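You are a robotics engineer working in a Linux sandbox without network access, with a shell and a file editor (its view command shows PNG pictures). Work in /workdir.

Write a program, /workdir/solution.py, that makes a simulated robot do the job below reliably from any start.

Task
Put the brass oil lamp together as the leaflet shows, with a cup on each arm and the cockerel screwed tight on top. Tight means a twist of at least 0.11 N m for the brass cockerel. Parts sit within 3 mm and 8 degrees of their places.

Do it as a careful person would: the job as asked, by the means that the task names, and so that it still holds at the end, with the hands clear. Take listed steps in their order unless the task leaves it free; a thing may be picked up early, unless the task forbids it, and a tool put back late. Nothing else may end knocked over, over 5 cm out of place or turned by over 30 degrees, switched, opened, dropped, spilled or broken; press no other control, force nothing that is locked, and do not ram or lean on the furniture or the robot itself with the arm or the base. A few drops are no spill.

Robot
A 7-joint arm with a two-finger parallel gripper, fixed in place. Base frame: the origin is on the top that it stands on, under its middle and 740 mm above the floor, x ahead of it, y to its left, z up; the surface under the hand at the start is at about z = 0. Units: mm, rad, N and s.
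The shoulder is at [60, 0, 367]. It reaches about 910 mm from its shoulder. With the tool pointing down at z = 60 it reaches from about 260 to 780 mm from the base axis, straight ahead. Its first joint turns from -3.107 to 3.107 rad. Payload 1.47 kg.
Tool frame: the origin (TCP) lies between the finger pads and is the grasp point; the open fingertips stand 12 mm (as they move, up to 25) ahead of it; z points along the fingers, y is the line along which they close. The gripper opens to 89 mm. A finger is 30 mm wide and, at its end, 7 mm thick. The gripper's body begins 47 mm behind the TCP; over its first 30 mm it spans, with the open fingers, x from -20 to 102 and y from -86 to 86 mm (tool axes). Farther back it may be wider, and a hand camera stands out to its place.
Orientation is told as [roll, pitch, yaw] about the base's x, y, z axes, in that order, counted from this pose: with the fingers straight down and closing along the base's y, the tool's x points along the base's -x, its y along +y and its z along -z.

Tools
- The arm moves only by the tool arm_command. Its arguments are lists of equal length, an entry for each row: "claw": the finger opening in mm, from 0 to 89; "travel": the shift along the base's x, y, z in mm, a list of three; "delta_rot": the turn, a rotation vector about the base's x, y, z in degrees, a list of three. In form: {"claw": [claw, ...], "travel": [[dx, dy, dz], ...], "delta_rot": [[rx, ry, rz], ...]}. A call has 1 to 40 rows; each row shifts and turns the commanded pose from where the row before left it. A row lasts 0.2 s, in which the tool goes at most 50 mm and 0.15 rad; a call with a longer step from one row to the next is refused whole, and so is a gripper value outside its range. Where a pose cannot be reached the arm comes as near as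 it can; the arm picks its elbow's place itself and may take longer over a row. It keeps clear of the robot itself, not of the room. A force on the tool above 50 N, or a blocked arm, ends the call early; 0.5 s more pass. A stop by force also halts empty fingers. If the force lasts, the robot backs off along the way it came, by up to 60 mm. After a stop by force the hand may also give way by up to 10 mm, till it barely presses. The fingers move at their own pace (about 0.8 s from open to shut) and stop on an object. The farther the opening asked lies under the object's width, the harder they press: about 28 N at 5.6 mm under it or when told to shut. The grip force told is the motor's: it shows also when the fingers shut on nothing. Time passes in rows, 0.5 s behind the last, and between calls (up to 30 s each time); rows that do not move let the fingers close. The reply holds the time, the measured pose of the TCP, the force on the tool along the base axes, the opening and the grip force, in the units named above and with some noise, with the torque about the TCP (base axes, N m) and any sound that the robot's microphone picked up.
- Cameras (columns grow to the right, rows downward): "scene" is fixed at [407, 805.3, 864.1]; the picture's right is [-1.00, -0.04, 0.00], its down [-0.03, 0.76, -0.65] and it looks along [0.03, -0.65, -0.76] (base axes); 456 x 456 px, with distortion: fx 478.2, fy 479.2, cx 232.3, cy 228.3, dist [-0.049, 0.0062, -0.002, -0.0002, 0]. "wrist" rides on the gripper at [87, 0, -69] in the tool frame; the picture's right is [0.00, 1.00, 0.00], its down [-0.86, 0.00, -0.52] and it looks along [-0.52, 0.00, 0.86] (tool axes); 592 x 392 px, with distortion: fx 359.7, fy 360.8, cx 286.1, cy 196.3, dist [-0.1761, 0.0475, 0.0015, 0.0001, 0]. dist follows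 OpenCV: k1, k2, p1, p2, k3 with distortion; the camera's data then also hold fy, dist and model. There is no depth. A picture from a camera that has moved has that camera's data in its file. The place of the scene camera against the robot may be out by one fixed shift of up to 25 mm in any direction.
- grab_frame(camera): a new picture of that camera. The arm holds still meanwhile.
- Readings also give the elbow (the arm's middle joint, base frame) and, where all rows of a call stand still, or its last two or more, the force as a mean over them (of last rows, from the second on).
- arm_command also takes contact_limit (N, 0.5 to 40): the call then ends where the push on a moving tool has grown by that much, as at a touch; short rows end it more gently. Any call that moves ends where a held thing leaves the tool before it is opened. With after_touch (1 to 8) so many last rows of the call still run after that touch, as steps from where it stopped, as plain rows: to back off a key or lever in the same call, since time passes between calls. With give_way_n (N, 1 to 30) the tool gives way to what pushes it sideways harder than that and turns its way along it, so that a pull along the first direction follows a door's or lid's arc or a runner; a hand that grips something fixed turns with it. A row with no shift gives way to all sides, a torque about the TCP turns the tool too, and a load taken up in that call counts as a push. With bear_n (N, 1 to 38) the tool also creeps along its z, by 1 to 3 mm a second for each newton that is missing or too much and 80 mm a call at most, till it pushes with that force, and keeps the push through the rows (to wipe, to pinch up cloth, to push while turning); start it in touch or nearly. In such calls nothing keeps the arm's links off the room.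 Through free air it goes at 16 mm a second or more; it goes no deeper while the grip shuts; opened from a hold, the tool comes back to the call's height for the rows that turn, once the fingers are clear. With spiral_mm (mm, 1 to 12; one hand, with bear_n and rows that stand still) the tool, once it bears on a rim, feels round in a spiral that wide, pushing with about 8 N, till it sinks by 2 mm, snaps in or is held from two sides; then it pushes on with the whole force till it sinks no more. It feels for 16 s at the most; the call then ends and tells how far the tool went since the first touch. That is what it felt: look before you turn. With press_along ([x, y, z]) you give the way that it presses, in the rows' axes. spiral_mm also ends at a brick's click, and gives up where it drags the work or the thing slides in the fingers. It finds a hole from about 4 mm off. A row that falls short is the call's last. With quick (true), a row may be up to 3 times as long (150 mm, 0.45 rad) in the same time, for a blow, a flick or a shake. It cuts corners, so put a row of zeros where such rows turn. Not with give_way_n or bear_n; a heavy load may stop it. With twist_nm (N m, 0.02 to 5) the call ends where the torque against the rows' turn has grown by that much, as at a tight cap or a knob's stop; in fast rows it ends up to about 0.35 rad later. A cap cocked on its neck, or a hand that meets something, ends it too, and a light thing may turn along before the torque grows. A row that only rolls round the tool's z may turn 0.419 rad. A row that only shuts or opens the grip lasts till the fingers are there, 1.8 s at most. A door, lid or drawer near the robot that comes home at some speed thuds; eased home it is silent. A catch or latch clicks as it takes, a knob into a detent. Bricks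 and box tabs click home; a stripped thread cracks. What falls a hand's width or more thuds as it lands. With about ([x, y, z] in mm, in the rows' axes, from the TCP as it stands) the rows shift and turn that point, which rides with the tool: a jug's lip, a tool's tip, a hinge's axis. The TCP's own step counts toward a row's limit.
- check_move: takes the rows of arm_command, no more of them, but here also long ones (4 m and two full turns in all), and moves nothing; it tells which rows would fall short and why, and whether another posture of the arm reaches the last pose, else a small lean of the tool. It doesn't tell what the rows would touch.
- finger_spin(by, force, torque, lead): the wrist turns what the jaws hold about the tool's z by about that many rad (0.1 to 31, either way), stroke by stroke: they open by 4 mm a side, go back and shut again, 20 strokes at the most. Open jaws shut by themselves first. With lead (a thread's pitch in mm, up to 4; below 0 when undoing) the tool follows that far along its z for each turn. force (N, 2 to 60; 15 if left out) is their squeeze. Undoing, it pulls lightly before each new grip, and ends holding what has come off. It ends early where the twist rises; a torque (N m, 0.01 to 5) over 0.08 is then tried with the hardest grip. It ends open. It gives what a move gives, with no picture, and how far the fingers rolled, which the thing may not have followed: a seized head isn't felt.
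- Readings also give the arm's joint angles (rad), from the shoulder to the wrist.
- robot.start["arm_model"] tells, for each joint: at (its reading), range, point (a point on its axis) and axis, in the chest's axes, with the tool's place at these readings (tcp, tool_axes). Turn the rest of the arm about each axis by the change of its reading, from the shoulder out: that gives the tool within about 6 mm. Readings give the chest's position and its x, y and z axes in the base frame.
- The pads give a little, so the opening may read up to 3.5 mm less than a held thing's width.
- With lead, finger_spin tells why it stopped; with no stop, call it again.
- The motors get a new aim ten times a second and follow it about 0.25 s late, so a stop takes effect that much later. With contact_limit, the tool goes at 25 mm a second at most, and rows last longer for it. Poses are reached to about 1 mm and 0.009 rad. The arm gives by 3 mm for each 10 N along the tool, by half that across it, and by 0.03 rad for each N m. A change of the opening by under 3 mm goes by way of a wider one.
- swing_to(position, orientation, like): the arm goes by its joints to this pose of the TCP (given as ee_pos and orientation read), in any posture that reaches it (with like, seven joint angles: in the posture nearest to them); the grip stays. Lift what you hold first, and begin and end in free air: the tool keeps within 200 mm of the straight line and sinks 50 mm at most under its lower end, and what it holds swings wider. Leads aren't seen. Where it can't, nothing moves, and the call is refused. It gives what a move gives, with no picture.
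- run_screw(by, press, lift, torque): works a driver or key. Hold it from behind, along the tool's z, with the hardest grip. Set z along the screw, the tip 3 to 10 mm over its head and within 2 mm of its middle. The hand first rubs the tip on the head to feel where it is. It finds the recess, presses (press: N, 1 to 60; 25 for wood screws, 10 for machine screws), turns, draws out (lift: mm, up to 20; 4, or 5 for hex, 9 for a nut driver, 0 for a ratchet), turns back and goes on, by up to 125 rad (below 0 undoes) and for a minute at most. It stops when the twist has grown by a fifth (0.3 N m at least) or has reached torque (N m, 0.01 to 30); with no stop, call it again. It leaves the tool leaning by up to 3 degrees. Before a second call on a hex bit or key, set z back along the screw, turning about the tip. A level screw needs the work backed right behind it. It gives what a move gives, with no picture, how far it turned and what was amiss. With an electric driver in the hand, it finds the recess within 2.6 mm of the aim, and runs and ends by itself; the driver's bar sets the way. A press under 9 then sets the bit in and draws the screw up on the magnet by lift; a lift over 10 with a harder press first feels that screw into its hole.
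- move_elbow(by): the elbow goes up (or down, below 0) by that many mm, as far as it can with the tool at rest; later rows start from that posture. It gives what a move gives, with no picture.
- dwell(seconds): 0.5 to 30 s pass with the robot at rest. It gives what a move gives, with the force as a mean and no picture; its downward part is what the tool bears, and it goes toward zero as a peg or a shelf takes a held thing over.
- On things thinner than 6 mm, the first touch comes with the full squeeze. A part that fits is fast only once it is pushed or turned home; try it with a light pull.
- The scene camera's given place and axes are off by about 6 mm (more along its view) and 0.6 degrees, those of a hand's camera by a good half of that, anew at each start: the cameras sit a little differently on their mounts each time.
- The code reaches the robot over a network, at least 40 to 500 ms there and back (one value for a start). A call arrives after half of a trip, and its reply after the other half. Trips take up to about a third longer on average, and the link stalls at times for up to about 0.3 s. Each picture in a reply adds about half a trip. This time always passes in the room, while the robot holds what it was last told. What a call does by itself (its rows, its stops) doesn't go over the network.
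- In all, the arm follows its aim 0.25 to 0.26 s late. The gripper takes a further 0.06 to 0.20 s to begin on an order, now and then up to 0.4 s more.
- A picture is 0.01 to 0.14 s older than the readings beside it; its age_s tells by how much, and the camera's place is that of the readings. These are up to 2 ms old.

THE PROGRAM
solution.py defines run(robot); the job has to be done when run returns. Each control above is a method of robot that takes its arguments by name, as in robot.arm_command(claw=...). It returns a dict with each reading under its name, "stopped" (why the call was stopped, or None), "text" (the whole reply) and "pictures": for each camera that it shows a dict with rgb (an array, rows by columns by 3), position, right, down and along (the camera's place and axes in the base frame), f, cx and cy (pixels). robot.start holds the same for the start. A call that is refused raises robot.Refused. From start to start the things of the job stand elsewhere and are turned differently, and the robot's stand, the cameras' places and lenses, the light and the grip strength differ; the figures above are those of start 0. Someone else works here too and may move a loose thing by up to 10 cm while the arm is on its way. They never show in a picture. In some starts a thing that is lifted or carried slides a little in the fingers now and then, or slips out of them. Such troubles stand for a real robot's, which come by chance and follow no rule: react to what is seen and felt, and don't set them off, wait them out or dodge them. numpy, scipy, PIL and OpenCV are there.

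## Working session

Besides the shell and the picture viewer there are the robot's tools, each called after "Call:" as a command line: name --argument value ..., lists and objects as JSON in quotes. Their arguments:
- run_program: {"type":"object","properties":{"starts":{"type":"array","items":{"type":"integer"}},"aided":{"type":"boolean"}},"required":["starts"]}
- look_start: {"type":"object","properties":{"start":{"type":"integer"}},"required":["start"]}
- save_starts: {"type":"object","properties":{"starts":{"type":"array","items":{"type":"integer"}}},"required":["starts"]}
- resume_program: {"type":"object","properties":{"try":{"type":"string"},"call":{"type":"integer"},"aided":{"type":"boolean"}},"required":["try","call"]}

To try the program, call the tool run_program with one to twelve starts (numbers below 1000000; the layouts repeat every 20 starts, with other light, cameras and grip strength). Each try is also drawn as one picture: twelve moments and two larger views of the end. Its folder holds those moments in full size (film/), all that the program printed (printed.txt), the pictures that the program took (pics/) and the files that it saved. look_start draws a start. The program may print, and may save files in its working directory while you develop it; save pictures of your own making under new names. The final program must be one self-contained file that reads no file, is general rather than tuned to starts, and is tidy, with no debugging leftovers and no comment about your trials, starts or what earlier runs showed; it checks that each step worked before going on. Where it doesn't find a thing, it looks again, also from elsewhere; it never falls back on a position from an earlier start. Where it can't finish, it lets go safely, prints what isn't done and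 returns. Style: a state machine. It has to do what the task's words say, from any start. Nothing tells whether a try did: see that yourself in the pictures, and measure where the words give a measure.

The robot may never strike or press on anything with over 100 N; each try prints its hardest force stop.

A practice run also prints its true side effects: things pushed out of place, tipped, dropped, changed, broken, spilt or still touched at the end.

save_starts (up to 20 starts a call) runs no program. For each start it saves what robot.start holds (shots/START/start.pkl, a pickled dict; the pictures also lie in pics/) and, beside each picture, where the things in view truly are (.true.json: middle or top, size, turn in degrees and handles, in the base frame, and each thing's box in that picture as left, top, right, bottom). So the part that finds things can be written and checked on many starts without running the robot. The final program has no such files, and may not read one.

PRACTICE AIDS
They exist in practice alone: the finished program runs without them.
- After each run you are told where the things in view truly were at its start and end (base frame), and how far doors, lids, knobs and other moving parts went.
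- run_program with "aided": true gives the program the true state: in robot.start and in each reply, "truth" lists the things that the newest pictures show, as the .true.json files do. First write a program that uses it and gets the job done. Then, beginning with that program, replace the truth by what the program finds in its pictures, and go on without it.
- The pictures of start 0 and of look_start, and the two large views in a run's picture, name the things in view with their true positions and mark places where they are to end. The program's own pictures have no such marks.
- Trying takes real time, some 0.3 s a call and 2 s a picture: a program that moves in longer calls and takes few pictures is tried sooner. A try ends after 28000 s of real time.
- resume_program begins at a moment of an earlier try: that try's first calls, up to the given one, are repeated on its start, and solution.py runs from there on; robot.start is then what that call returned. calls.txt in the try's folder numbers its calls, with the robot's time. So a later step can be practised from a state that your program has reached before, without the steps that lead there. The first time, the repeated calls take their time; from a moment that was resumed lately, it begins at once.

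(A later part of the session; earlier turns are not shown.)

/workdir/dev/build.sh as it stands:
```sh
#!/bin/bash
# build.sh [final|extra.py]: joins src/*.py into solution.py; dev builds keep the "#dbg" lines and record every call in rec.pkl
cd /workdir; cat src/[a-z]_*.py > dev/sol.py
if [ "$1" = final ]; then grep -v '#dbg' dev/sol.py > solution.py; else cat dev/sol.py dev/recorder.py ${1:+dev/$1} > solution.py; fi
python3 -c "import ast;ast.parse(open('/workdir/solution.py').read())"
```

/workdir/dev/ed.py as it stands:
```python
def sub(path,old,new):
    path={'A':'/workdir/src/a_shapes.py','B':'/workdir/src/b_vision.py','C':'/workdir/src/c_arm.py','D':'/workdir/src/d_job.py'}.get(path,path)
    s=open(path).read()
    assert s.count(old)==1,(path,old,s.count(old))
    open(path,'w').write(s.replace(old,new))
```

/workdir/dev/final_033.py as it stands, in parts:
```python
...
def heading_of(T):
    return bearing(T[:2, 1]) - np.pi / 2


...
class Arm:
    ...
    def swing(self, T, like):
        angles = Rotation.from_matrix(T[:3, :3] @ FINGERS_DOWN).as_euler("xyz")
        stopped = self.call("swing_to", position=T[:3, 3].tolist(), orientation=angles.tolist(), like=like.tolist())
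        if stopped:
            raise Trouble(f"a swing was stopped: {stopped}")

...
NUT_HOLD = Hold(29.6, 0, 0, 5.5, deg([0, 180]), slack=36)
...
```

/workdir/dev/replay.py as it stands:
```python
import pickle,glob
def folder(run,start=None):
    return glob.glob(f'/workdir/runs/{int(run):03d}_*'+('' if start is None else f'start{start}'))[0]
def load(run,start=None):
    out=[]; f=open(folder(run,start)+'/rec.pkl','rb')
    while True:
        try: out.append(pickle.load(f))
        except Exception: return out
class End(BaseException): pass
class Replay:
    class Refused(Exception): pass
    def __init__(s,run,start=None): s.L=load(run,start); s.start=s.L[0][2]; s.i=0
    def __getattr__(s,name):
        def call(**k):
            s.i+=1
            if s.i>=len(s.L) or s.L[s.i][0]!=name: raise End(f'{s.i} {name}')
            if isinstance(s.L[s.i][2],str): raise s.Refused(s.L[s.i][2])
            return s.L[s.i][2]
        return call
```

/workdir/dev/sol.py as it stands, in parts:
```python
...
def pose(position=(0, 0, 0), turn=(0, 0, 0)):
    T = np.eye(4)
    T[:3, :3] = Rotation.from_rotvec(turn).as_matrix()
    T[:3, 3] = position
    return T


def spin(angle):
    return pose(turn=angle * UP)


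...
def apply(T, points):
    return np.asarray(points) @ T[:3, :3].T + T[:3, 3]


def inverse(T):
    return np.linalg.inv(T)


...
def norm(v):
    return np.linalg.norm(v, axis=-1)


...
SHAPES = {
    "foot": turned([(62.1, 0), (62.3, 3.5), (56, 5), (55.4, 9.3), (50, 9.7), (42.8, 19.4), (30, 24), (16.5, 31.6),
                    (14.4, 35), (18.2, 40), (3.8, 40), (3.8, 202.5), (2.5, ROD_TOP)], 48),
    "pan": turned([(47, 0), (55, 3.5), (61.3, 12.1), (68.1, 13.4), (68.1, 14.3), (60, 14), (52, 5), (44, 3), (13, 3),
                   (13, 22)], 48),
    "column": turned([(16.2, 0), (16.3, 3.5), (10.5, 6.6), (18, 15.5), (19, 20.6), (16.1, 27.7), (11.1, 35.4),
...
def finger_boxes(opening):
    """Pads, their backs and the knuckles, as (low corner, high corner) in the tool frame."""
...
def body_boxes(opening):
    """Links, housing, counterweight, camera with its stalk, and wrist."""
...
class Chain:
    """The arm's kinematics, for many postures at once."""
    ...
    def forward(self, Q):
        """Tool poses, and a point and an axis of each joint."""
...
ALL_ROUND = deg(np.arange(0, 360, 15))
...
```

View /workdir/runs/034_start172/film.png

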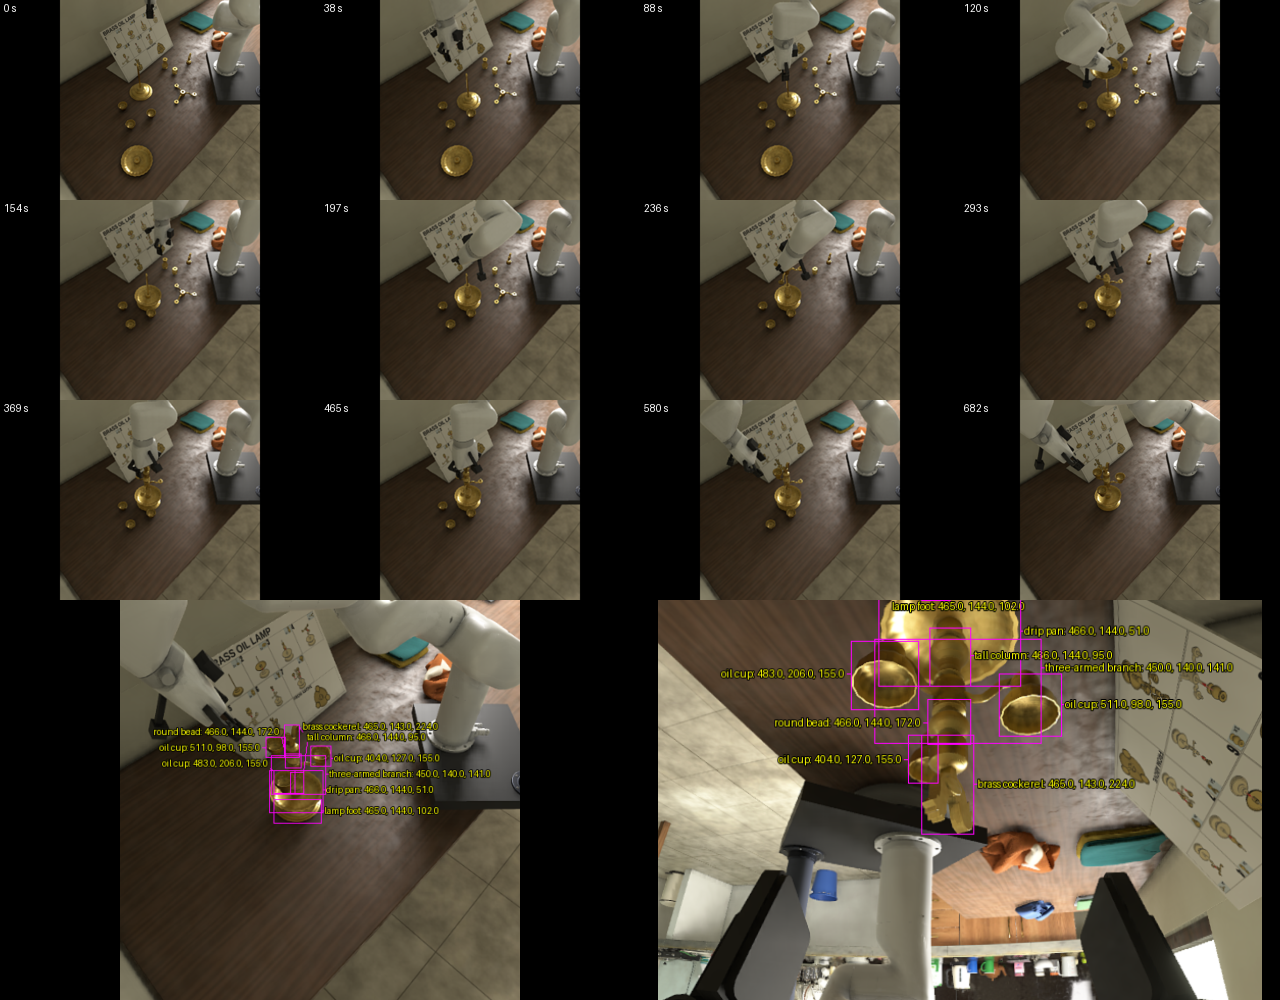

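View /workdir/runs/034_start175/film.png

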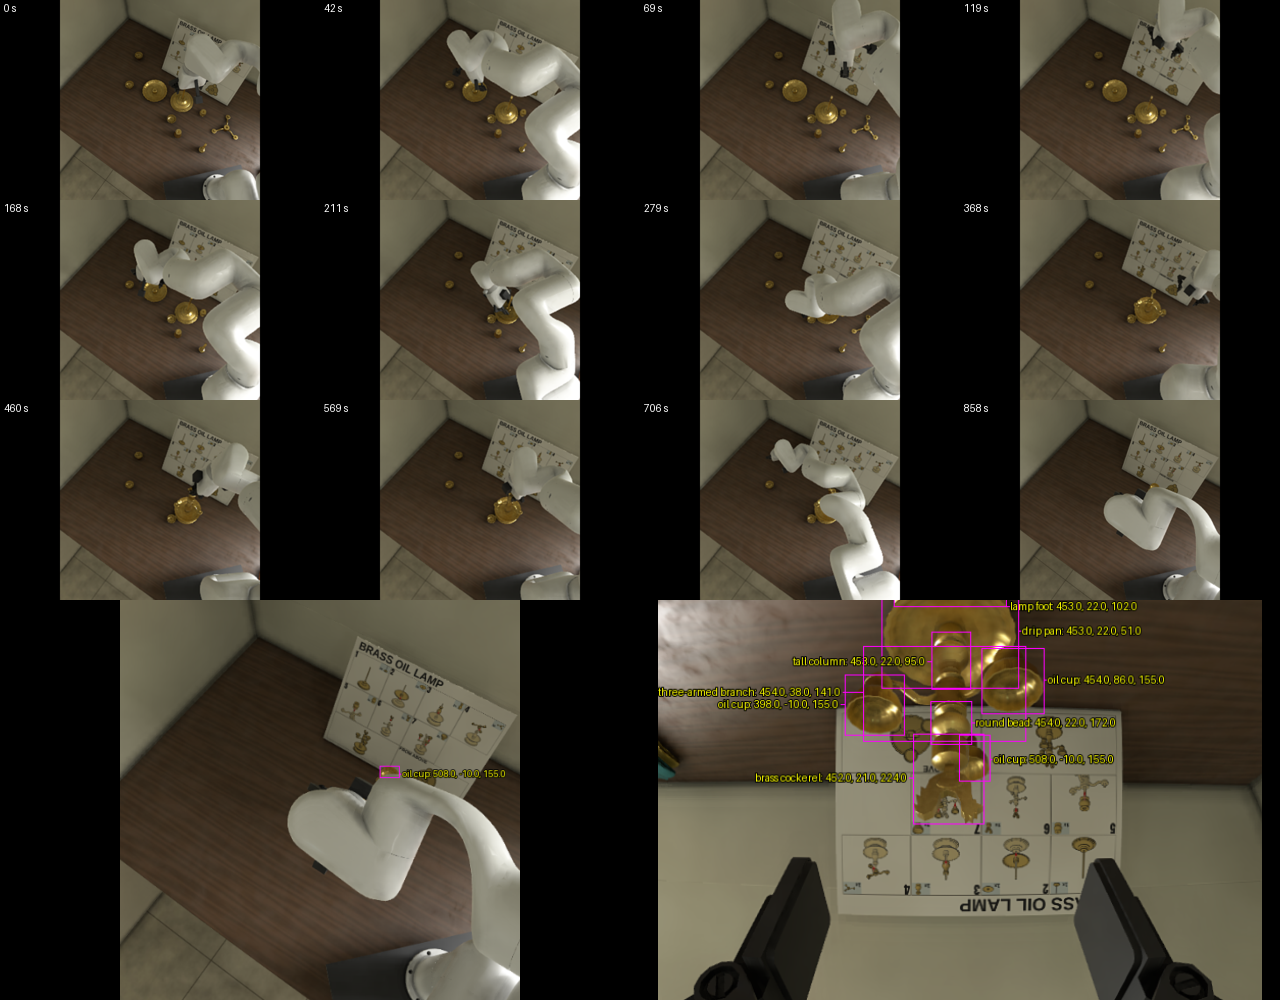

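```bash
cd /workdir && ls runs/034_start198/pics | wc -l; ls runs/034_start198/pics | head -4; awk '{printf "%s:%s:%s ", $1,$2,substr($4,1,2)}' runs/034_start198/calls.txt | cut -c1700-3700; echo; for s in 172 175; do awk 'NR<=60{printf "%s:%s:%s ", $1,$2,substr($4,1,2)}' runs/034_start$s/calls.txt; echo; echo; done
```

```text
208
000_scene.json
000_scene.png
000_wrist.json
000_wrist.png
4:286.8:gr 145:288.5:ar 146:292.2:ar 147:292.4:gr 148:293.9:ar 149:294.1:gr 150:296.2:ar 151:296.4:gr 152:300.2:sw 153:301.4:sw 154:301.6:gr 155:305.0:ar 156:307.2:ar 157:309.9:ar 158:312.0:ar 159:313.4:ar 160:315.9:ar 161:317.4:ar 162:318.9:sw 163:319.1:gr 164:324.1:sw 165:324.3:gr 166:329.3:sw 167:329.5:gr 168:332.3:sw 169:332.5:gr 170:334.6:sw 171:334.8:gr 172:336.6:ar 173:340.5:ar 174:340.7:gr 175:342.4:ar 176:342.6:gr 177:344.9:ar 178:345.1:gr 179:349.9:sw 180:351.2:sw 181:351.4:gr 182:355.9:ar 183:356.8:sw 184:359.1:ar 185:360.6:ar 186:361.9:ar 187:364.6:ar 188:366.3:ar 189:368.5:sw 190:368.7:gr 191:371.8:sw 192:374.5:sw 193:374.8:gr 194:376.9:sw 195:378.7:sw 196:380.0:ar 197:384.1:ar 198:385.6:ar 199:387.7:ar 200:389.6:ar 201:394.0:sw 202:394.9:sw 203:395.8:sw 204:397.3:ar 205:403.6:ar 206:405.1:ar 207:409.4:sw 208:410.9:ar 209:417.2:ar 210:418.7:ar 211:422.9:sw 212:424.5:ar 213:430.8:ar 214:432.8:ar 215:437.0:sw 216:438.5:ar 217:444.8:ar 218:446.5:ar 219:450.8:sw 220:451.7:sw 221:452.6:sw 222:453.5:sw 223:455.0:ar 224:461.3:ar 225:463.2:ar 226:467.4:sw 227:468.9:ar 228:475.2:ar 229:476.9:ar 230:481.2:sw 231:482.8:ar 232:489.0:ar 233:491.0:ar 234:495.1:sw 235:496.9:ar 236:498.6:ar 237:500.7:ar 238:502.0:ar 239:504.1:sw 240:504.4:gr 241:507.3:sw 242:509.1:sw 243:511.2:sw 244:511.4:gr 245:514.4:sw 246:516.6:sw 247:517.9:ar 248:521.8:ar 249:522.7:sw 250:523.6:sw 251:524.5:sw 252:526.0:ar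 253:529.5:ar 254:531.2:ar 255:535.5:sw 256:537.0:ar 257:543.3:ar 258:545.0:ar 259:549.2:sw 260:550.7:ar 261:557.0:ar 262:558.7:ar 263:562.9:sw 264:563.8:sw 265:565.3:ar 266:571.8:ar 267:573.8:ar 268:578.0:sw 269:579.4:ar 270:585.7:ar 271:587.4:ar 272:591.6:sw 273:593.2:ar 274:598.7:ar 275:599.7:ar 276:600.9:ar 277:602.0:ar 278:603.1:ar 279:604.6:ar 280:606.7:ar 281:608.1:ar 282:610.4:sw 283:610.6:gr 284:613.1:sw 285:615.2:sw 286:617.3:sw 287:617.5:gr 288:621.9:sw 289:624.4:sw 290:624.6:gr 291:627.8:sw 292:628.0:gr 293:633.9:sw 294:634.1:gr 295:636.5:ar 296:639.6:ar 297:639.8:gr 2

1:1.7:ar 2:4.8:sw 3:4.8:gr 4:6.8:sw 5:6.9:gr 6:9.0:sw 7:9.0:gr 8:11.2:sw 9:11.2:gr 10:13.3:sw 11:13.3:gr 12:15.4:sw 13:15.4:gr 14:32.2:sw 15:32.3:gr 16:34.4:sw 17:36.1:sw 18:36.2:gr 19:38.0:sw 20:39.1:sw 21:39.2:gr 22:42.5:sw 23:42.6:gr 24:48.5:ar 25:50.5:sw 26:50.6:gr 27:53.5:sw 28:53.6:gr 29:57.1:sw 30:57.1:gr 31:82.2:sw 32:82.2:gr 33:84.3:sw 34:86.1:sw 35:86.1:gr 36:88.2:sw 37:88.2:gr 38:91.1:sw 39:91.2:gr 40:102.5:sw 41:102.5:gr 42:105.5:sw 43:105.5:gr 44:108.3:sw 45:108.4:gr 46:110.0:ar 47:112.8:ar 48:112.8:gr 49:114.3:ar 50:114.4:gr 51:116.1:ar 52:116.1:gr 53:119.5:sw 54:120.5:sw 55:120.5:gr 56:123.8:ar 57:125.6:ar 58:126.9:ar 59:129.5:ar 60:132.0:ar 

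1:2.5:ar 2:9.3:sw 3:9.5:gr 4:11.9:sw 5:12.2:gr 6:14.6:sw 7:14.9:gr 8:17.3:sw 9:17.7:gr 10:20.1:sw 11:20.4:gr 12:22.8:sw 13:23.1:gr 14:41.9:sw 15:42.1:gr 16:45.4:sw 17:45.7:gr 18:51.2:sw 19:51.4:gr 20:56.3:sw 21:56.6:gr 22:63.4:ar 23:65.8:sw 24:66.0:gr 25:69.2:sw 26:69.5:gr 27:75.2:sw 28:75.5:gr 29:104.3:sw 30:104.5:gr 31:111.5:sw 32:111.8:gr 33:113.9:sw 34:114.2:gr 35:119.4:sw 36:121.6:sw 37:121.9:gr 38:126.0:sw 39:126.2:gr 40:131.7:sw 41:132.0:gr 42:137.8:sw 43:138.1:gr 44:140.4:sw 45:140.8:gr 46:145.4:sw 47:145.7:gr 48:151.0:sw 49:151.2:gr 50:168.4:sw 51:168.7:gr 52:171.9:sw 53:172.2:gr 54:174.8:sw 55:175.1:gr 56:177.3:ar 57:180.3:ar 58:180.5:gr 59:182.3:ar 60:182.6:gr 
```

```bash
cd /workdir && export OMP_NUM_THREADS=1 && python - <<'E'
import json,glob,numpy as np,cv2
for s,old,new in ((172,(509,80),(465,144)),(175,(521,31),(453,22))):
    ims=[]
    for f in sorted(glob.glob(f'runs/034_start{s}/pics/*wrist.json'))[:9]:
        d=json.load(open(f)); p=np.array(d['position']); R=np.array([d['right'],d['down'],d['along']])
        im=cv2.imread(f[:-4]+'png')
        for c,col in ((old,(0,0,255)),(new,(0,255,0))):
            uv,_=cv2.projectPoints((R@(np.array([*c,20.])-p))[None],np.zeros(3),np.zeros(3),np.array([[d['f'],0,d['cx']],[0,d.get('fy',d['f']),d['cy']],[0,0,1]]),np.array(d.get('dist',[0]*5),float))
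            cv2.circle(im,tuple(uv.ravel().astype(int).tolist()),9,col,3)
        cv2.putText(im,f.split('/')[-1][:3]+f' camera z {p[2]:.0f}',(5,30),0,1.1,(255,255,255),2)
        ims.append(cv2.resize(im,(222,147)))
    row=np.hstack(ims[3:9]); out=row if s==172 else np.vstack([out,row])
cv2.imwrite('dev/v.png',out)
E
cat > solution.py <<'E'
def run(robot):
    print(robot.start["text"])
    print(robot.dwell(seconds=1)["text"])
E
```

```text
(no output)
```

View /workdir/dev/v.png

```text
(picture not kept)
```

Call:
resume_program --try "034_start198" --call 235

```text
start 198: the program ran to its end; ended at 499 s after 1 calls; force stops 0; side effects: lamp cockerel is still touched; picture: runs/035_start198/film.png
truly, at the start (base frame, mm): lamp foot middle [591.0, -188.0, 102.0], turned 12.0 degrees; drip pan middle [332.0, -246.0, 11.0], turned 107.0 degrees; tall column middle [220.0, -385.0, 33.0], turned -66.0 degrees; three-armed branch middle [139.0, -264.0, 13.0], turned -10.0 degrees; oil cup middle [847.0, -277.0, 17.0], turned 101.0 degrees; oil cup middle [731.0, -311.0, 17.0], turned 167.0 degrees; oil cup middle [735.0, -191.0, 17.0], turned -144.0 degrees; round bead middle [435.0, -79.0, 18.0], turned 108.0 degrees; brass cockerel middle [311.0, -19.0, 34.0], turned 79.0 degrees; leaflet middle [496.0, -480.0, 133.0], turned 172.0 degrees
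truly, at the end (base frame, mm): lamp foot middle [591.0, -188.0, 102.0], turned 12.0 degrees; drip pan middle [590.0, -187.0, 51.0], turned 51.0 degrees; tall column middle [591.0, -188.0, 95.0], turned -43.0 degrees; three-armed branch middle [602.0, -177.0, 141.0], turned -45.0 degrees; oil cup middle [436.0, -235.0, 17.0], turned 26.0 degrees; oil cup middle [731.0, -311.0, 17.0], turned 167.0 degrees; oil cup middle [735.0, -191.0, 17.0], turned -144.0 degrees; round bead middle [591.0, -188.0, 172.0], turned 173.0 degrees; brass cockerel middle [589.0, -187.0, 227.0], turned -15.0 degrees; leaflet middle [496.0, -480.0, 133.0], turned 172.0 degrees
clock: 496.9
ee_pos: [588.6, -187.6, 221.2]
orientation: [0.006, 0.0, -1.715]
ft_force: [-5.0, 0.3, 0.8]
mean force: [-3.62, 0.53, 0.17]
ft_torque: [-0.2, -0.42, -0.02]
width: 44.4
grip_force: 26.3
joint angles: [-0.168, 0.417, -0.195, 1.817, 0.101, 0.913, -1.834]
elbow: [220.7, -38.7, 614.9]
joints allow a turn about the tool's z of: [5.411, -1.396]
chest position: [0.2, -0.2, 367.1]
chest axes: [[1.0, 0.0, 0.0001], [0.0, 1.0, 0.0], [-0.0001, 0.0, 1.0]]
clock: 498.6
ee_pos: [588.6, -187.6, 221.1]
orientation: [0.005, 0.0, -1.717]
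ft_force: [-5.3, 1.1, 0.9]
mean force: [-4.96, 0.86, 0.21]
ft_torque: [-0.16, -0.47, 0.0]
width: 44.4
grip_force: 25.6
joint angles: [-0.168, 0.417, -0.195, 1.817, 0.103, 0.913, -1.834]
elbow: [220.7, -38.7, 614.9]
chest position: [0.2, -0.2, 367.1]
chest axes: [[1.0, 0.0, 0.0001], [0.0, 1.0, 0.0], [-0.0001, 0.0, 1.0]]
```

```bash
cd /workdir && cp dev/final_033.py solution.py && cmp solution.py runs/034_start198/solution.py && echo restored
```

```text
restored
```

```bash
cd /workdir && cat > solution.py <<'E'
def run(robot):
    print(robot.start["text"])
    print(robot.dwell(seconds=0.5)["ee_pos"])
E
```

```text
(no output)
```

Call:
resume_program --try "034_start198" --call 233

```text
start 198: the program ran to its end; ended at 492 s after 1 calls; force stops 0; side effects: none; picture: runs/036_start198/film.png
truly, at the start (base frame, mm): lamp foot middle [591.0, -188.0, 102.0], turned 12.0 degrees; drip pan middle [332.0, -246.0, 11.0], turned 107.0 degrees; tall column middle [220.0, -385.0, 33.0], turned -66.0 degrees; three-armed branch middle [139.0, -264.0, 13.0], turned -10.0 degrees; oil cup middle [847.0, -277.0, 17.0], turned 101.0 degrees; oil cup middle [731.0, -311.0, 17.0], turned 167.0 degrees; oil cup middle [735.0, -191.0, 17.0], turned -144.0 degrees; round bead middle [435.0, -79.0, 18.0], turned 108.0 degrees; brass cockerel middle [311.0, -19.0, 34.0], turned 79.0 degrees; leaflet middle [496.0, -480.0, 133.0], turned 172.0 degrees
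truly, at the end (base frame, mm): lamp foot middle [591.0, -188.0, 102.0], turned 12.0 degrees; drip pan middle [590.0, -187.0, 51.0], turned 51.0 degrees; tall column middle [591.0, -188.0, 95.0], turned -43.0 degrees; three-armed branch middle [602.0, -177.0, 141.0], turned -45.0 degrees; oil cup middle [436.0, -235.0, 17.0], turned 26.0 degrees; oil cup middle [731.0, -311.0, 17.0], turned 167.0 degrees; oil cup middle [735.0, -191.0, 17.0], turned -144.0 degrees; round bead middle [591.0, -188.0, 172.0], turned 173.0 degrees; brass cockerel middle [590.0, -187.0, 227.0], turned -66.0 degrees; leaflet middle [496.0, -480.0, 133.0], turned 172.0 degrees
clock: 491.0
ee_pos: [590.5, -188.2, 222.2]
orientation: [-0.003, 0.002, 1.428]
ft_force: [0.4, -0.5, 0.5]
mean force: [0.11, -0.11, 0.0]
ft_torque: [-0.02, 0.04, -0.03]
width: 65.2
grip_force: 0.2
joint angles: [0.264, 0.522, -0.703, 1.791, 0.398, 0.972, 1.112]
elbow: [241.7, 13.3, 601.9]
joints allow a turn about the tool's z of: [2.269, -4.538]
chest position: [0.2, -0.2, 367.1]
chest axes: [[1.0, 0.0, 0.0], [0.0, 1.0, 0.0], [0.0, 0.0, 1.0]]
[590.5, -188.2, 222.2]
```

Call:
resume_program --try "034_start198" --call 278

```text
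start 198: the program ran to its end; ended at 604 s after 1 calls; force stops 0; side effects: lamp cockerel is still touched; picture: runs/037_start198/film.png
truly, at the start (base frame, mm): lamp foot middle [591.0, -188.0, 102.0], turned 12.0 degrees; drip pan middle [332.0, -246.0, 11.0], turned 107.0 degrees; tall column middle [220.0, -385.0, 33.0], turned -66.0 degrees; three-armed branch middle [139.0, -264.0, 13.0], turned -10.0 degrees; oil cup middle [847.0, -277.0, 17.0], turned 101.0 degrees; oil cup middle [731.0, -311.0, 17.0], turned 167.0 degrees; oil cup middle [735.0, -191.0, 17.0], turned -144.0 degrees; round bead middle [435.0, -79.0, 18.0], turned 108.0 degrees; brass cockerel middle [311.0, -19.0, 34.0], turned 79.0 degrees; leaflet middle [496.0, -480.0, 133.0], turned 172.0 degrees
truly, at the end (base frame, mm): lamp foot middle [591.0, -188.0, 102.0], turned 12.0 degrees; drip pan middle [590.0, -187.0, 51.0], turned 51.0 degrees; tall column middle [591.0, -188.0, 95.0], turned -43.0 degrees; three-armed branch middle [602.0, -177.0, 141.0], turned -45.0 degrees; oil cup middle [436.0, -235.0, 17.0], turned 26.0 degrees; oil cup middle [731.0, -311.0, 17.0], turned 167.0 degrees; oil cup middle [735.0, -191.0, 17.0], turned -144.0 degrees; round bead middle [591.0, -188.0, 172.0], turned 173.0 degrees; brass cockerel middle [591.0, -189.0, 224.0], turned 96.0 degrees; leaflet middle [496.0, -480.0, 133.0], turned 172.0 degrees
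clock: 603.1
ee_pos: [590.7, -188.0, 220.7]
orientation: [-0.001, 0.0, 1.669]
ft_force: [0.5, -0.8, 0.7]
ft_torque: [0.03, -0.05, 0.32]
width: 28.7
grip_force: 28.5
joint angles: [0.188, 0.497, -0.613, 1.791, 0.344, 0.96, 0.906]
elbow: [237.9, 0.3, 607.5]
joints allow a turn about the tool's z of: [2.443, -4.363]
chest position: [0.2, -0.2, 367.1]
chest axes: [[1.0, 0.0, 0.0], [0.0, 1.0, 0.0], [0.0, 0.0, 1.0]]
[590.7, -188.0, 220.7]
```

```bash
cd /workdir && cp dev/final_033.py solution.py && cmp solution.py runs/034_start198/solution.py && echo restored
```

```text
restored
```

```bash
cd /workdir/dev && export OMP_NUM_THREADS=1 OPENBLAS_NUM_THREADS=1 && python - <<'E'
from rv import *
import glob,os
st=pickle.load(open('/workdir/shots/18/start.pkl','rb')); C=Chain(st)
a=np.array([0.264, 0.522, -0.703, 1.791, 0.398, 0.972, 1.112]); b=np.array([-0.168, 0.417, -0.195, 1.817, 0.101, 0.913, -1.834])
T=C.forward(np.linspace(a,b,11))[0]
off=np.linspace(np.array([590.5,-188.2,222.2])-T[0,:3,3],np.array([588.6,-187.6,221.2])-T[-1,:3,3],11)
T[:,:3,3]+=off
print((T[:,:3,3]-[591,-188,222]).round(1).T)
bird=np.vstack([apply(pose((591,-188,193))@spin(x),np.vstack(SHAPES['cockerel'])) for x in ALL_ROUND])
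for o in (65.6,72,78,84):
    B=np.vstack([finger_boxes(o),body_boxes(o)]); c,h=B.mean(1),np.ptp(B,axis=1)/2
    print(o,[round(float(norm((np.abs(apply(inverse(t),bird)[:,None]-c)-h).clip(0)).min()),1) for t in T])
# the same deviation in recorded tries
for f in sorted(glob.glob('/workdir/runs/03[012]_*/rec.pkl')):
    run,s=os.path.basename(os.path.dirname(f)).split('_start'); L=load(run,int(s)); prev=None; dev=[]
    for n,k,r in L:
        if isinstance(r,dict) and 'joint angles' in r:
            q=np.array(r['joint angles'])
            if n=='swing_to' and prev is not None and abs(r['width']-65.5)<1 and prev[0][6]-q[6]>2.3 and norm(np.array(r['ee_pos'])-prev[1])<8:
                P=C.forward(np.linspace(prev[0],q,11))[0][:,:3,3]; P+=np.linspace(prev[1]-P[0],r['ee_pos']-P[-1],11)
                dev.append(norm((P-P[0])[:,:2]).max())
            prev=q,np.array(r['ee_pos'])
    if dev: print(run,s,np.round(dev,1))
E
```

```text
[[-0.5 -2.2 -3.5 -4.5 -5.1 -5.4 -5.4 -5.  -4.4 -3.5 -2.4]
 [-0.2 -0.5 -0.6 -0.6 -0.5 -0.4 -0.2 -0.   0.1  0.3  0.4]
 [ 0.2 -3.2 -5.7 -7.6 -8.7 -9.1 -8.8 -7.7 -6.1 -3.8 -0.8]]
65.6 [5.1, 3.7, 4.5, 2.7, 1.5, 1.1, 1.5, 2.5, 4.3, 3.1, 3.1]
72 [8.3, 6.8, 4.6, 2.7, 1.5, 1.1, 1.5, 2.5, 4.3, 5.7, 6.3]
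78 [10.6, 7.3, 4.6, 2.7, 1.5, 1.1, 1.5, 2.5, 4.3, 6.7, 9.3]
84 [10.6, 7.3, 4.6, 2.7, 1.5, 1.1, 1.5, 2.5, 4.3, 6.7, 9.7]
030 121 [1.3 1.6 1.8 1.7 1.4 1.7 1.7 1.6 1.3 1.2 1.1 1.3]
031 0 [0.9 0.5 0.7 0.6 0.4 0.4 0.8 1.  0.6 0.5 0.9 0.8]
031 4 [0.4 1.3 1.  1.6 1.  1.8 1.5 1.4 1.1 1.6 1.5 1.1]
031 5 [0.4 2.1 1.8 1.3 1.6 1.4 1.9 2.1 1.6 1.7 1.6 1.4]
031 7 [0.6 0.5 0.9 0.7 0.4 1.4 0.3 0.4 0.6 0.3 0.8 0.4]
031 8 [0.2 1.  0.6 0.7 0.5 0.6 0.6 0.9 0.7 0.5 0.7 0.7]
032 1 [1.4 2.3 2.1 1.6 2.1 2.  1.5 2.1 1.6 1.8 1.9 1.6]
032 18 [1.8 3.1 3.5 2.9 3.4 3.3 3.4 3.4 3.6 3.9 3.4 3.3]
032 3 [0.5 1.  0.9 1.  0.5 0.4 0.4 1.  0.6 0.4 0.5 1.1]
032 9 [0.2 1.6 1.7 1.4 1.9 0.3 1.  0.9 0.9 1.1 0.4 1. ]
```

```bash
cd /workdir && export OMP_NUM_THREADS=1 OPENBLAS_NUM_THREADS=1 && python - <<'E'
import sys; sys.path.insert(0,'dev')
from ed import sub
sub('D','''            end = pose(bird.position) @ spin(heading_of(arm.T) + np.pi) @ inverse(grip)
            arm.swing(end, posture)
''','''            end = self.wind_back(posture)
''')
sub('D','''        return roll

''','''        return roll

    def wind_back(self, posture):
        """Swings the open hand half a turn back round the cockerel, to a posture. Two short swings keep it on the
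        cockerel's axis. Returns the pose that it should have reached."""
        heading, start = heading_of(self.arm.T), self.arm.q
        for share in (0.5, 1.0):
            end = pose(self.part.position) @ spin(heading + share * np.pi) @ inverse(NUT_HOLD.grips[0])
            self.arm.swing(end, start + share * (posture - start))
        return end

''')
sub('D','''        arm, bird, grip = self.arm, self.part, NUT_HOLD.grips[0]
''','''        arm, bird = self.arm, self.part
''')
E
dev/build.sh final && python dev/lint.py && diff dev/final_033.py solution.py; cp solution.py dev/final_038.py; rm -rf dev/src_038; cp -r src dev/src_038; sed -n '/def screw/,/return State.VERIFY/p' solution.py
```

```text
[] 1857 []
1559a1560,1568
>     def wind_back(self, posture):
>         """Swings the open hand half a turn back round the cockerel, to a posture. Two short swings keep it on the
>         cockerel's axis. Returns the pose that it should have reached."""
>         heading, start = heading_of(self.arm.T), self.arm.q
>         for share in (0.5, 1.0):
>             end = pose(self.part.position) @ spin(heading + share * np.pi) @ inverse(NUT_HOLD.grips[0])
>             self.arm.swing(end, start + share * (posture - start))
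>         return end
> 
1736c1745
<         arm, bird, grip = self.arm, self.part, NUT_HOLD.grips[0]
---
>         arm, bird = self.arm, self.part
1759,1760c1768
<             end = pose(bird.position) @ spin(heading_of(arm.T) + np.pi) @ inverse(grip)
<             arm.swing(end, posture)
---
>             end = self.wind_back(posture)
    def screw(self):
        """Takes the cockerel by its nut from straight above and turns it, half a turn a grip, until it is tight."""
        arm, bird = self.arm, self.part
        self.seat = raised(pose(self.foot.position), SCREWED)
        self.setbacks += 1
        paths = [(raised(end, 75), end) for end in bird.T @ inverse(NUT_HOLD.grips)]
        ways = sorted(arm.postures(paths, [0, 0], NUT_HOLD.opening, [bird]), key=lambda way: abs(way[2][6] + 0.7))
        end = arm.travel((paths[k][1], paths[k][0], q) for _, k, q in ways)
        arm.grip(NUT_HOLD.opening)
        arm.line(end, pace=5, rest=1, contact_limit=5)
        posture = arm.q
        for _ in range(24):
            if posture[6] < LAST_ROLL - 0.2:
                arm.settle(end, within=0.5)
                if not self.close_on(NUT_HOLD):
                    raise Trouble("the fingers did not close on the cockerel's nut")
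                held = inverse(arm.T) @ bird.T
                posture[6] = self.stroke(posture[6])
                turned = arm.T @ held
                height = np.clip(turned[2, 3], SCREWED, SEAT["cockerel"]) - SCREWED
                bird.T = raised(self.seat, height) @ spin(bearing(turned[:2, 0]))
                arm.grip(NUT_HOLD.opening)
            if self.tight or posture[6] < 0.2:
                break
            posture[6] -= np.pi
            end = self.wind_back(posture)
        arm.back_off()
        arm.grip(89)
        return State.VERIFY
```

Call:
run_program --starts '[218,238,200,201,202,203,204,205,206,207,208,209]'

```text
start 218: the program ran to its end; ended at 790 s after 384 calls; force stops 0; side effects: none; picture: runs/038_start218/film.png
truly, at the start (base frame, mm): lamp foot middle [591.0, -188.0, 102.0], turned 12.0 degrees; drip pan middle [332.0, -246.0, 11.0], turned 107.0 degrees; tall column middle [220.0, -385.0, 33.0], turned -66.0 degrees; three-armed branch middle [139.0, -264.0, 13.0], turned -10.0 degrees; oil cup middle [847.0, -277.0, 17.0], turned 101.0 degrees; oil cup middle [731.0, -311.0, 17.0], turned 167.0 degrees; oil cup middle [735.0, -191.0, 17.0], turned -144.0 degrees; round bead middle [435.0, -79.0, 18.0], turned 108.0 degrees; brass cockerel middle [311.0, -19.0, 34.0], turned 79.0 degrees; leaflet middle [496.0, -480.0, 133.0], turned 172.0 degrees
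truly, at the end (base frame, mm): lamp foot middle [591.0, -188.0, 102.0], turned 12.0 degrees; drip pan middle [591.0, -189.0, 51.0], turned -176.0 degrees; tall column middle [591.0, -189.0, 95.0], turned -33.0 degrees; three-armed branch middle [602.0, -178.0, 141.0], turned -45.0 degrees; oil cup middle [529.0, -172.0, 155.0], turned -105.0 degrees; oil cup middle [607.0, -251.0, 155.0], turned -120.0 degrees; oil cup middle [636.0, -144.0, 155.0], turned -175.0 degrees; round bead middle [591.0, -189.0, 172.0], turned 170.0 degrees; brass cockerel middle [591.0, -190.0, 224.0], turned 98.0 degrees; leaflet middle [496.0, -480.0, 133.0], turned 172.0 degrees
The lamp is assembled.

start 238: the program ran to its end; ended at 737 s after 383 calls; force stops 0; side effects: none; picture: runs/038_start238/film.png
truly, at the start (base frame, mm): lamp foot middle [591.0, -188.0, 102.0], turned 12.0 degrees; drip pan middle [332.0, -246.0, 11.0], turned 107.0 degrees; tall column middle [220.0, -385.0, 33.0], turned -66.0 degrees; three-armed branch middle [139.0, -264.0, 13.0], turned -10.0 degrees; oil cup middle [847.0, -277.0, 17.0], turned 101.0 degrees; oil cup middle [731.0, -311.0, 17.0], turned 167.0 degrees; oil cup middle [735.0, -191.0, 17.0], turned -144.0 degrees; round bead middle [435.0, -79.0, 18.0], turned 108.0 degrees; brass cockerel middle [311.0, -19.0, 34.0], turned 79.0 degrees; leaflet middle [496.0, -480.0, 133.0], turned 172.0 degrees
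truly, at the end (base frame, mm): lamp foot middle [591.0, -188.0, 102.0], turned 12.0 degrees; drip pan middle [590.0, -188.0, 51.0], turned 40.0 degrees; tall column middle [590.0, -188.0, 95.0], turned -40.0 degrees; three-armed branch middle [601.0, -177.0, 141.0], turned -45.0 degrees; oil cup middle [528.0, -171.0, 155.0], turned -82.0 degrees; oil cup middle [607.0, -250.0, 155.0], turned -127.0 degrees; oil cup middle [635.0, -144.0, 155.0], turned 175.0 degrees; round bead middle [590.0, -188.0, 172.0], turned 165.0 degrees; brass cockerel middle [591.0, -189.0, 224.0], turned 99.0 degrees; leaflet middle [496.0, -480.0, 133.0], turned 172.0 degrees
The lamp is assembled.

start 200: the program ran to its end; ended at 770 s after 410 calls; force stops 0; side effects: none; picture: runs/038_start200/film.png
truly, at the start (base frame, mm): lamp foot middle [400.0, 88.0, 102.0], turned 104.0 degrees; drip pan middle [523.0, 231.0, 11.0], turned 47.0 degrees; tall column middle [601.0, 126.0, 33.0], turned 163.0 degrees; three-armed branch middle [251.0, -61.0, 13.0], turned -41.0 degrees; oil cup middle [697.0, 349.0, 17.0], turned 46.0 degrees; oil cup middle [527.0, 13.0, 17.0], turned -149.0 degrees; oil cup middle [353.0, 331.0, 17.0], turned 155.0 degrees; round bead middle [287.0, -232.0, 18.0], turned -165.0 degrees; brass cockerel middle [282.0, 173.0, 34.0], turned 57.0 degrees; leaflet middle [614.0, -100.0, 133.0], turned -135.0 degrees
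truly, at the end (base frame, mm): lamp foot middle [386.0, 5.0, 102.0], turned 104.0 degrees; drip pan middle [386.0, 5.0, 51.0], turned -16.0 degrees; tall column middle [386.0, 4.0, 95.0], turned -9.0 degrees; three-armed branch middle [402.0, 4.0, 141.0], turned -94.0 degrees; oil cup middle [450.0, 1.0, 155.0], turned 122.0 degrees; oil cup middle [357.0, 62.0, 155.0], turned -119.0 degrees; oil cup middle [351.0, -49.0, 155.0], turned -39.0 degrees; round bead middle [386.0, 5.0, 172.0], turned -125.0 degrees; brass cockerel middle [385.0, 4.0, 224.0], turned 24.0 degrees; leaflet middle [614.0, -100.0, 133.0], turned -135.0 degrees
Looking for the foot.
The column slipped from the fingers.
Looking for the column.
The cockerel has slid in the fingers and is gripped anew.
The lamp is assembled.

start 201: the program ran to its end; ended at 663 s after 360 calls; force stops 0; side effects: none; picture: runs/038_start201/film.png
truly, at the start (base frame, mm): lamp foot middle [324.0, 154.0, 102.0], turned 163.0 degrees; drip pan middle [605.0, 116.0, 11.0], turned -129.0 degrees; tall column middle [523.0, 24.0, 33.0], turned -79.0 degrees; three-armed branch middle [273.0, -241.0, 13.0], turned -28.0 degrees; oil cup middle [434.0, 41.0, 17.0], turned 147.0 degrees; oil cup middle [666.0, 300.0, 17.0], turned -69.0 degrees; oil cup middle [475.0, 211.0, 17.0], turned 100.0 degrees; round bead middle [378.0, -143.0, 18.0], turned -27.0 degrees; brass cockerel middle [418.0, -36.0, 34.0], turned -36.0 degrees
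truly, at the end (base frame, mm): lamp foot middle [324.0, 155.0, 102.0], turned 163.0 degrees; drip pan middle [324.0, 155.0, 51.0], turned -161.0 degrees; tall column middle [324.0, 155.0, 95.0], turned -87.0 degrees; three-armed branch middle [339.0, 163.0, 141.0], turned -61.0 degrees; oil cup middle [323.0, 92.0, 155.0], turned 129.0 degrees; oil cup middle [381.0, 187.0, 155.0], turned 52.0 degrees; oil cup middle [270.0, 189.0, 155.0], turned -98.0 degrees; round bead middle [325.0, 156.0, 172.0], turned 9.0 degrees; brass cockerel middle [323.0, 155.0, 224.0], turned -24.0 degrees
Looking for the pan.
The lamp is assembled.

start 202: the program ran to its end; ended at 697 s after 341 calls; force stops 0; side effects: none; picture: runs/038_start202/film.png
truly, at the start (base frame, mm): lamp foot middle [300.0, -131.0, 102.0], turned 17.0 degrees; drip pan middle [451.0, -318.0, 11.0], turned -25.0 degrees; tall column middle [260.0, -308.0, 33.0], turned -121.0 degrees; three-armed branch middle [52.0, -253.0, 13.0], turned 172.0 degrees; oil cup middle [617.0, -290.0, 17.0], turned 24.0 degrees; oil cup middle [470.0, -77.0, 17.0], turned -18.0 degrees; oil cup middle [775.0, -314.0, 17.0], turned -145.0 degrees; round bead middle [328.0, -304.0, 18.0], turned -105.0 degrees; brass cockerel middle [273.0, -386.0, 34.0], turned -97.0 degrees; leaflet middle [300.0, -546.0, 133.0], turned -179.0 degrees
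truly, at the end (base frame, mm): lamp foot middle [301.0, -132.0, 102.0], turned 17.0 degrees; drip pan middle [301.0, -132.0, 51.0], turned -60.0 degrees; tall column middle [301.0, -131.0, 95.0], turned -130.0 degrees; three-armed branch middle [287.0, -140.0, 141.0], turned 120.0 degrees; oil cup middle [246.0, -164.0, 155.0], turned -39.0 degrees; oil cup middle [301.0, -68.0, 155.0], turned -16.0 degrees; oil cup middle [356.0, -164.0, 155.0], turned -29.0 degrees; round bead middle [300.0, -132.0, 172.0], turned -61.0 degrees; brass cockerel middle [301.0, -130.0, 224.0], turned -110.0 degrees
The lamp is assembled.

start 203: the program ran to its end; ended at 831 s after 353 calls; force stops 0; side effects: none; picture: runs/038_start203/film.png
truly, at the start (base frame, mm): lamp foot middle [301.0, -336.0, 102.0], turned -170.0 degrees; drip pan middle [298.0, -143.0, 11.0], turned -135.0 degrees; tall column middle [110.0, -268.0, 33.0], turned -176.0 degrees; three-armed branch middle [331.0, -628.0, 13.0], turned 166.0 degrees; oil cup middle [233.0, -480.0, 17.0], turned 1.0 degrees; oil cup middle [111.0, -147.0, 17.0], turned 79.0 degrees; oil cup middle [215.0, -2.0, 17.0], turned 164.0 degrees; round bead middle [177.0, -556.0, 18.0], turned 158.0 degrees; brass cockerel middle [154.0, -658.0, 34.0], turned -126.0 degrees
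truly, at the end (base frame, mm): lamp foot middle [301.0, -336.0, 102.0], turned -170.0 degrees; drip pan middle [302.0, -336.0, 51.0], turned -107.0 degrees; tall column middle [301.0, -337.0, 95.0], turned 158.0 degrees; three-armed branch middle [313.0, -347.0, 141.0], turned -135.0 degrees; oil cup middle [347.0, -382.0, 155.0], turned -3.0 degrees; oil cup middle [240.0, -353.0, 155.0], turned 9.0 degrees; oil cup middle [317.0, -274.0, 155.0], turned -140.0 degrees; round bead middle [301.0, -336.0, 172.0], turned 159.0 degrees; brass cockerel middle [302.0, -335.0, 224.0], turned -126.0 degrees; leaflet middle [532.0, -328.0, 133.0], turned -90.0 degrees
Looking for the column.
The lamp is assembled.

start 204: the program ran to its end; ended at 662 s after 334 calls; force stops 0; side effects: none; picture: runs/038_start204/film.png
truly, at the start (base frame, mm): lamp foot middle [445.0, 104.0, 102.0], turned 32.0 degrees; drip pan middle [649.0, 230.0, 11.0], turned 24.0 degrees; tall column middle [322.0, 56.0, 33.0], turned -121.0 degrees; three-armed branch middle [378.0, -91.0, 13.0], turned -168.0 degrees; oil cup middle [430.0, 317.0, 17.0], turned 15.0 degrees; oil cup middle [559.0, 437.0, 17.0], turned 156.0 degrees; oil cup middle [735.0, 375.0, 17.0], turned 6.0 degrees; round bead middle [514.0, -36.0, 18.0], turned 110.0 degrees; brass cockerel middle [222.0, 18.0, 34.0], turned -152.0 degrees; leaflet middle [721.0, -37.0, 133.0], turned -136.0 degrees
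truly, at the end (base frame, mm): lamp foot middle [445.0, 105.0, 102.0], turned 32.0 degrees; drip pan middle [445.0, 105.0, 51.0], turned -28.0 degrees; tall column middle [445.0, 104.0, 95.0], turned -99.0 degrees; three-armed branch middle [445.0, 89.0, 141.0], turned 179.0 degrees; oil cup middle [390.0, 138.0, 155.0], turned 163.0 degrees; oil cup middle [445.0, 41.0, 155.0], turned 133.0 degrees; oil cup middle [502.0, 136.0, 155.0], turned 144.0 degrees; round bead middle [446.0, 105.0, 172.0], turned 116.0 degrees; brass cockerel middle [445.0, 106.0, 224.0], turned -86.0 degrees
The lamp is assembled.

start 205: the program ran to its end; ended at 727 s after 342 calls; force stops 0; side effects: none; picture: runs/038_start205/film.png
truly, at the start (base frame, mm): lamp foot middle [390.0, 198.0, 102.0], turned 65.0 degrees; drip pan middle [587.0, 111.0, 11.0], turned -44.0 degrees; tall column middle [455.0, 311.0, 33.0], turned -57.0 degrees; three-armed branch middle [242.0, -170.0, 13.0], turned 117.0 degrees; oil cup middle [502.0, -11.0, 17.0], turned -37.0 degrees; oil cup middle [675.0, 280.0, 17.0], turned 48.0 degrees; oil cup middle [752.0, 355.0, 17.0], turned 125.0 degrees; round bead middle [339.0, 52.0, 18.0], turned -150.0 degrees; brass cockerel middle [367.0, -25.0, 34.0], turned 74.0 degrees
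truly, at the end (base frame, mm): lamp foot middle [391.0, 198.0, 102.0], turned 65.0 degrees; drip pan middle [391.0, 197.0, 51.0], turned -96.0 degrees; tall column middle [391.0, 198.0, 95.0], turned -38.0 degrees; three-armed branch middle [400.0, 184.0, 141.0], turned -150.0 degrees; oil cup middle [328.0, 198.0, 155.0], turned 118.0 degrees; oil cup middle [423.0, 142.0, 155.0], turned 120.0 degrees; oil cup middle [424.0, 253.0, 155.0], turned -80.0 degrees; round bead middle [391.0, 198.0, 172.0], turned -168.0 degrees; brass cockerel middle [391.0, 196.0, 224.0], turned 96.0 degrees; leaflet middle [650.0, -120.0, 133.0], turned -133.0 degrees
The lamp is assembled.

start 206: the program ran to its end; ended at 709 s after 353 calls; force stops 0; side effects: none; picture: runs/038_start206/film.png
truly, at the start (base frame, mm): lamp foot middle [444.0, 51.0, 102.0], turned -122.0 degrees; drip pan middle [747.0, 166.0, 11.0], turned -16.0 degrees; tall column middle [536.0, 159.0, 33.0], turned -123.0 degrees; three-armed branch middle [257.0, -98.0, 13.0], turned 113.0 degrees; oil cup middle [776.0, 394.0, 17.0], turned 119.0 degrees; oil cup middle [491.0, 241.0, 17.0], turned -28.0 degrees; oil cup middle [678.0, 374.0, 17.0], turned 52.0 degrees; round bead middle [360.0, 133.0, 18.0], turned -143.0 degrees; brass cockerel middle [146.0, -241.0, 34.0], turned -126.0 degrees
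truly, at the end (base frame, mm): lamp foot middle [444.0, 51.0, 102.0], turned -122.0 degrees; drip pan middle [443.0, 51.0, 51.0], turned -113.0 degrees; tall column middle [444.0, 51.0, 95.0], turned -152.0 degrees; three-armed branch middle [445.0, 35.0, 141.0], turned 180.0 degrees; oil cup middle [500.0, 84.0, 155.0], turned -16.0 degrees; oil cup middle [389.0, 84.0, 155.0], turned 135.0 degrees; oil cup middle [445.0, -13.0, 155.0], turned 81.0 degrees; round bead middle [444.0, 52.0, 172.0], turned -135.0 degrees; brass cockerel middle [444.0, 52.0, 224.0], turned -69.0 degrees; leaflet middle [565.0, -173.0, 133.0], turned -126.0 degrees
Looking for the cup.
The lamp is assembled.

start 207: the program ran to its end; ended at 926 s after 448 calls; force stops 0; side effects: none; picture: runs/038_start207/film.png
truly, at the start (base frame, mm): lamp foot middle [409.0, 169.0, 102.0], turned -147.0 degrees; drip pan middle [645.0, 190.0, 11.0], turned -142.0 degrees; tall column middle [530.0, 32.0, 33.0], turned 5.0 degrees; three-armed branch middle [351.0, -106.0, 13.0], turned -130.0 degrees; oil cup middle [538.0, 279.0, 17.0], turned 157.0 degrees; oil cup middle [681.0, 352.0, 17.0], turned -56.0 degrees; oil cup middle [822.0, 342.0, 17.0], turned -126.0 degrees; round bead middle [377.0, 36.0, 18.0], turned -149.0 degrees; brass cockerel middle [291.0, 93.0, 34.0], turned -133.0 degrees; leaflet middle [648.0, -104.0, 133.0], turned -130.0 degrees
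truly, at the end (base frame, mm): lamp foot middle [358.0, 190.0, 102.0], turned -146.0 degrees; drip pan middle [359.0, 190.0, 51.0], turned -165.0 degrees; tall column middle [358.0, 190.0, 95.0], turned 49.0 degrees; three-armed branch middle [372.0, 198.0, 141.0], turned -61.0 degrees; oil cup middle [356.0, 127.0, 155.0], turned -21.0 degrees; oil cup middle [303.0, 223.0, 155.0], turned -85.0 degrees; oil cup middle [414.0, 222.0, 155.0], turned 83.0 degrees; round bead middle [358.0, 190.0, 172.0], turned -123.0 degrees; brass cockerel middle [359.0, 191.0, 224.0], turned -110.0 degrees; leaflet middle [648.0, -104.0, 133.0], turned -130.0 degrees
Looking for the foot.
The pan has slid in the fingers and is gripped anew.
LOWER: the cup does not go to its seat
The lamp is assembled.

start 208: the program ran to its end; ended at 1010 s after 550 calls; force stops 0; side effects: none; picture: runs/038_start208/film.png
truly, at the start (base frame, mm): lamp foot middle [356.0, 201.0, 102.0], turned -121.0 degrees; drip pan middle [596.0, 211.0, 11.0], turned 39.0 degrees; tall column middle [365.0, -94.0, 33.0], turned -87.0 degrees; three-armed branch middle [483.0, 52.0, 13.0], turned 41.0 degrees; oil cup middle [452.0, 383.0, 17.0], turned 111.0 degrees; oil cup middle [743.0, 444.0, 17.0], turned 119.0 degrees; oil cup middle [783.0, 348.0, 17.0], turned 97.0 degrees; round bead middle [320.0, 26.0, 18.0], turned -115.0 degrees; brass cockerel middle [216.0, -212.0, 34.0], turned -114.0 degrees; leaflet middle [692.0, -87.0, 133.0], turned -134.0 degrees
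truly, at the end (base frame, mm): lamp foot middle [356.0, 201.0, 102.0], turned -121.0 degrees; drip pan middle [355.0, 201.0, 51.0], turned -3.0 degrees; tall column middle [356.0, 201.0, 95.0], turned -88.0 degrees; three-armed branch middle [342.0, 209.0, 141.0], turned 60.0 degrees; oil cup middle [300.0, 234.0, 155.0], turned -77.0 degrees; oil cup middle [356.0, 137.0, 155.0], turned -148.0 degrees; oil cup middle [411.0, 233.0, 155.0], turned -41.0 degrees; round bead middle [355.0, 201.0, 172.0], turned -69.0 degrees; brass cockerel middle [355.0, 202.0, 224.0], turned -54.0 degrees
The column slipped from the fingers.
Looking for the column.
The column has slid in the fingers and is gripped anew.
The cockerel has slid in the fingers and is gripped anew.
The cup slipped from the fingers.
Looking for the cup.
Looking for the cup.
The cup slipped from the fingers.
Looking for the cup.
Looking for the cup.
The lamp is assembled.

start 209: the program ran to its end; ended at 859 s after 381 calls; force stops 0; side effects: none; picture: runs/038_start209/film.png
truly, at the start (base frame, mm): lamp foot middle [276.0, 365.0, 102.0], turned -90.0 degrees; drip pan middle [339.0, 599.0, 11.0], turned 10.0 degrees; tall column middle [393.0, 240.0, 33.0], turned -65.0 degrees; three-armed branch middle [92.0, 382.0, 13.0], turned -83.0 degrees; oil cup middle [389.0, 323.0, 17.0], turned -13.0 degrees; oil cup middle [213.0, 545.0, 17.0], turned 50.0 degrees; oil cup middle [161.0, 712.0, 17.0], turned -147.0 degrees; round bead middle [88.0, 512.0, 18.0], turned -143.0 degrees; brass cockerel middle [49.0, 240.0, 34.0], turned -39.0 degrees; leaflet middle [551.0, 396.0, 133.0], turned -90.0 degrees
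truly, at the end (base frame, mm): lamp foot middle [278.0, 367.0, 102.0], turned -90.0 degrees; drip pan middle [278.0, 367.0, 51.0], turned -61.0 degrees; tall column middle [279.0, 367.0, 95.0], turned -21.0 degrees; three-armed branch middle [294.0, 367.0, 141.0], turned -89.0 degrees; oil cup middle [247.0, 311.0, 155.0], turned -67.0 degrees; oil cup middle [343.0, 369.0, 155.0], turned -69.0 degrees; oil cup middle [245.0, 422.0, 155.0], turned 133.0 degrees; round bead middle [278.0, 367.0, 172.0], turned -165.0 degrees; brass cockerel middle [279.0, 366.0, 224.0], turned 157.0 degrees; leaflet middle [551.0, 396.0, 133.0], turned -90.0 degrees
Looking for the cockerel.
The lamp is assembled.
```

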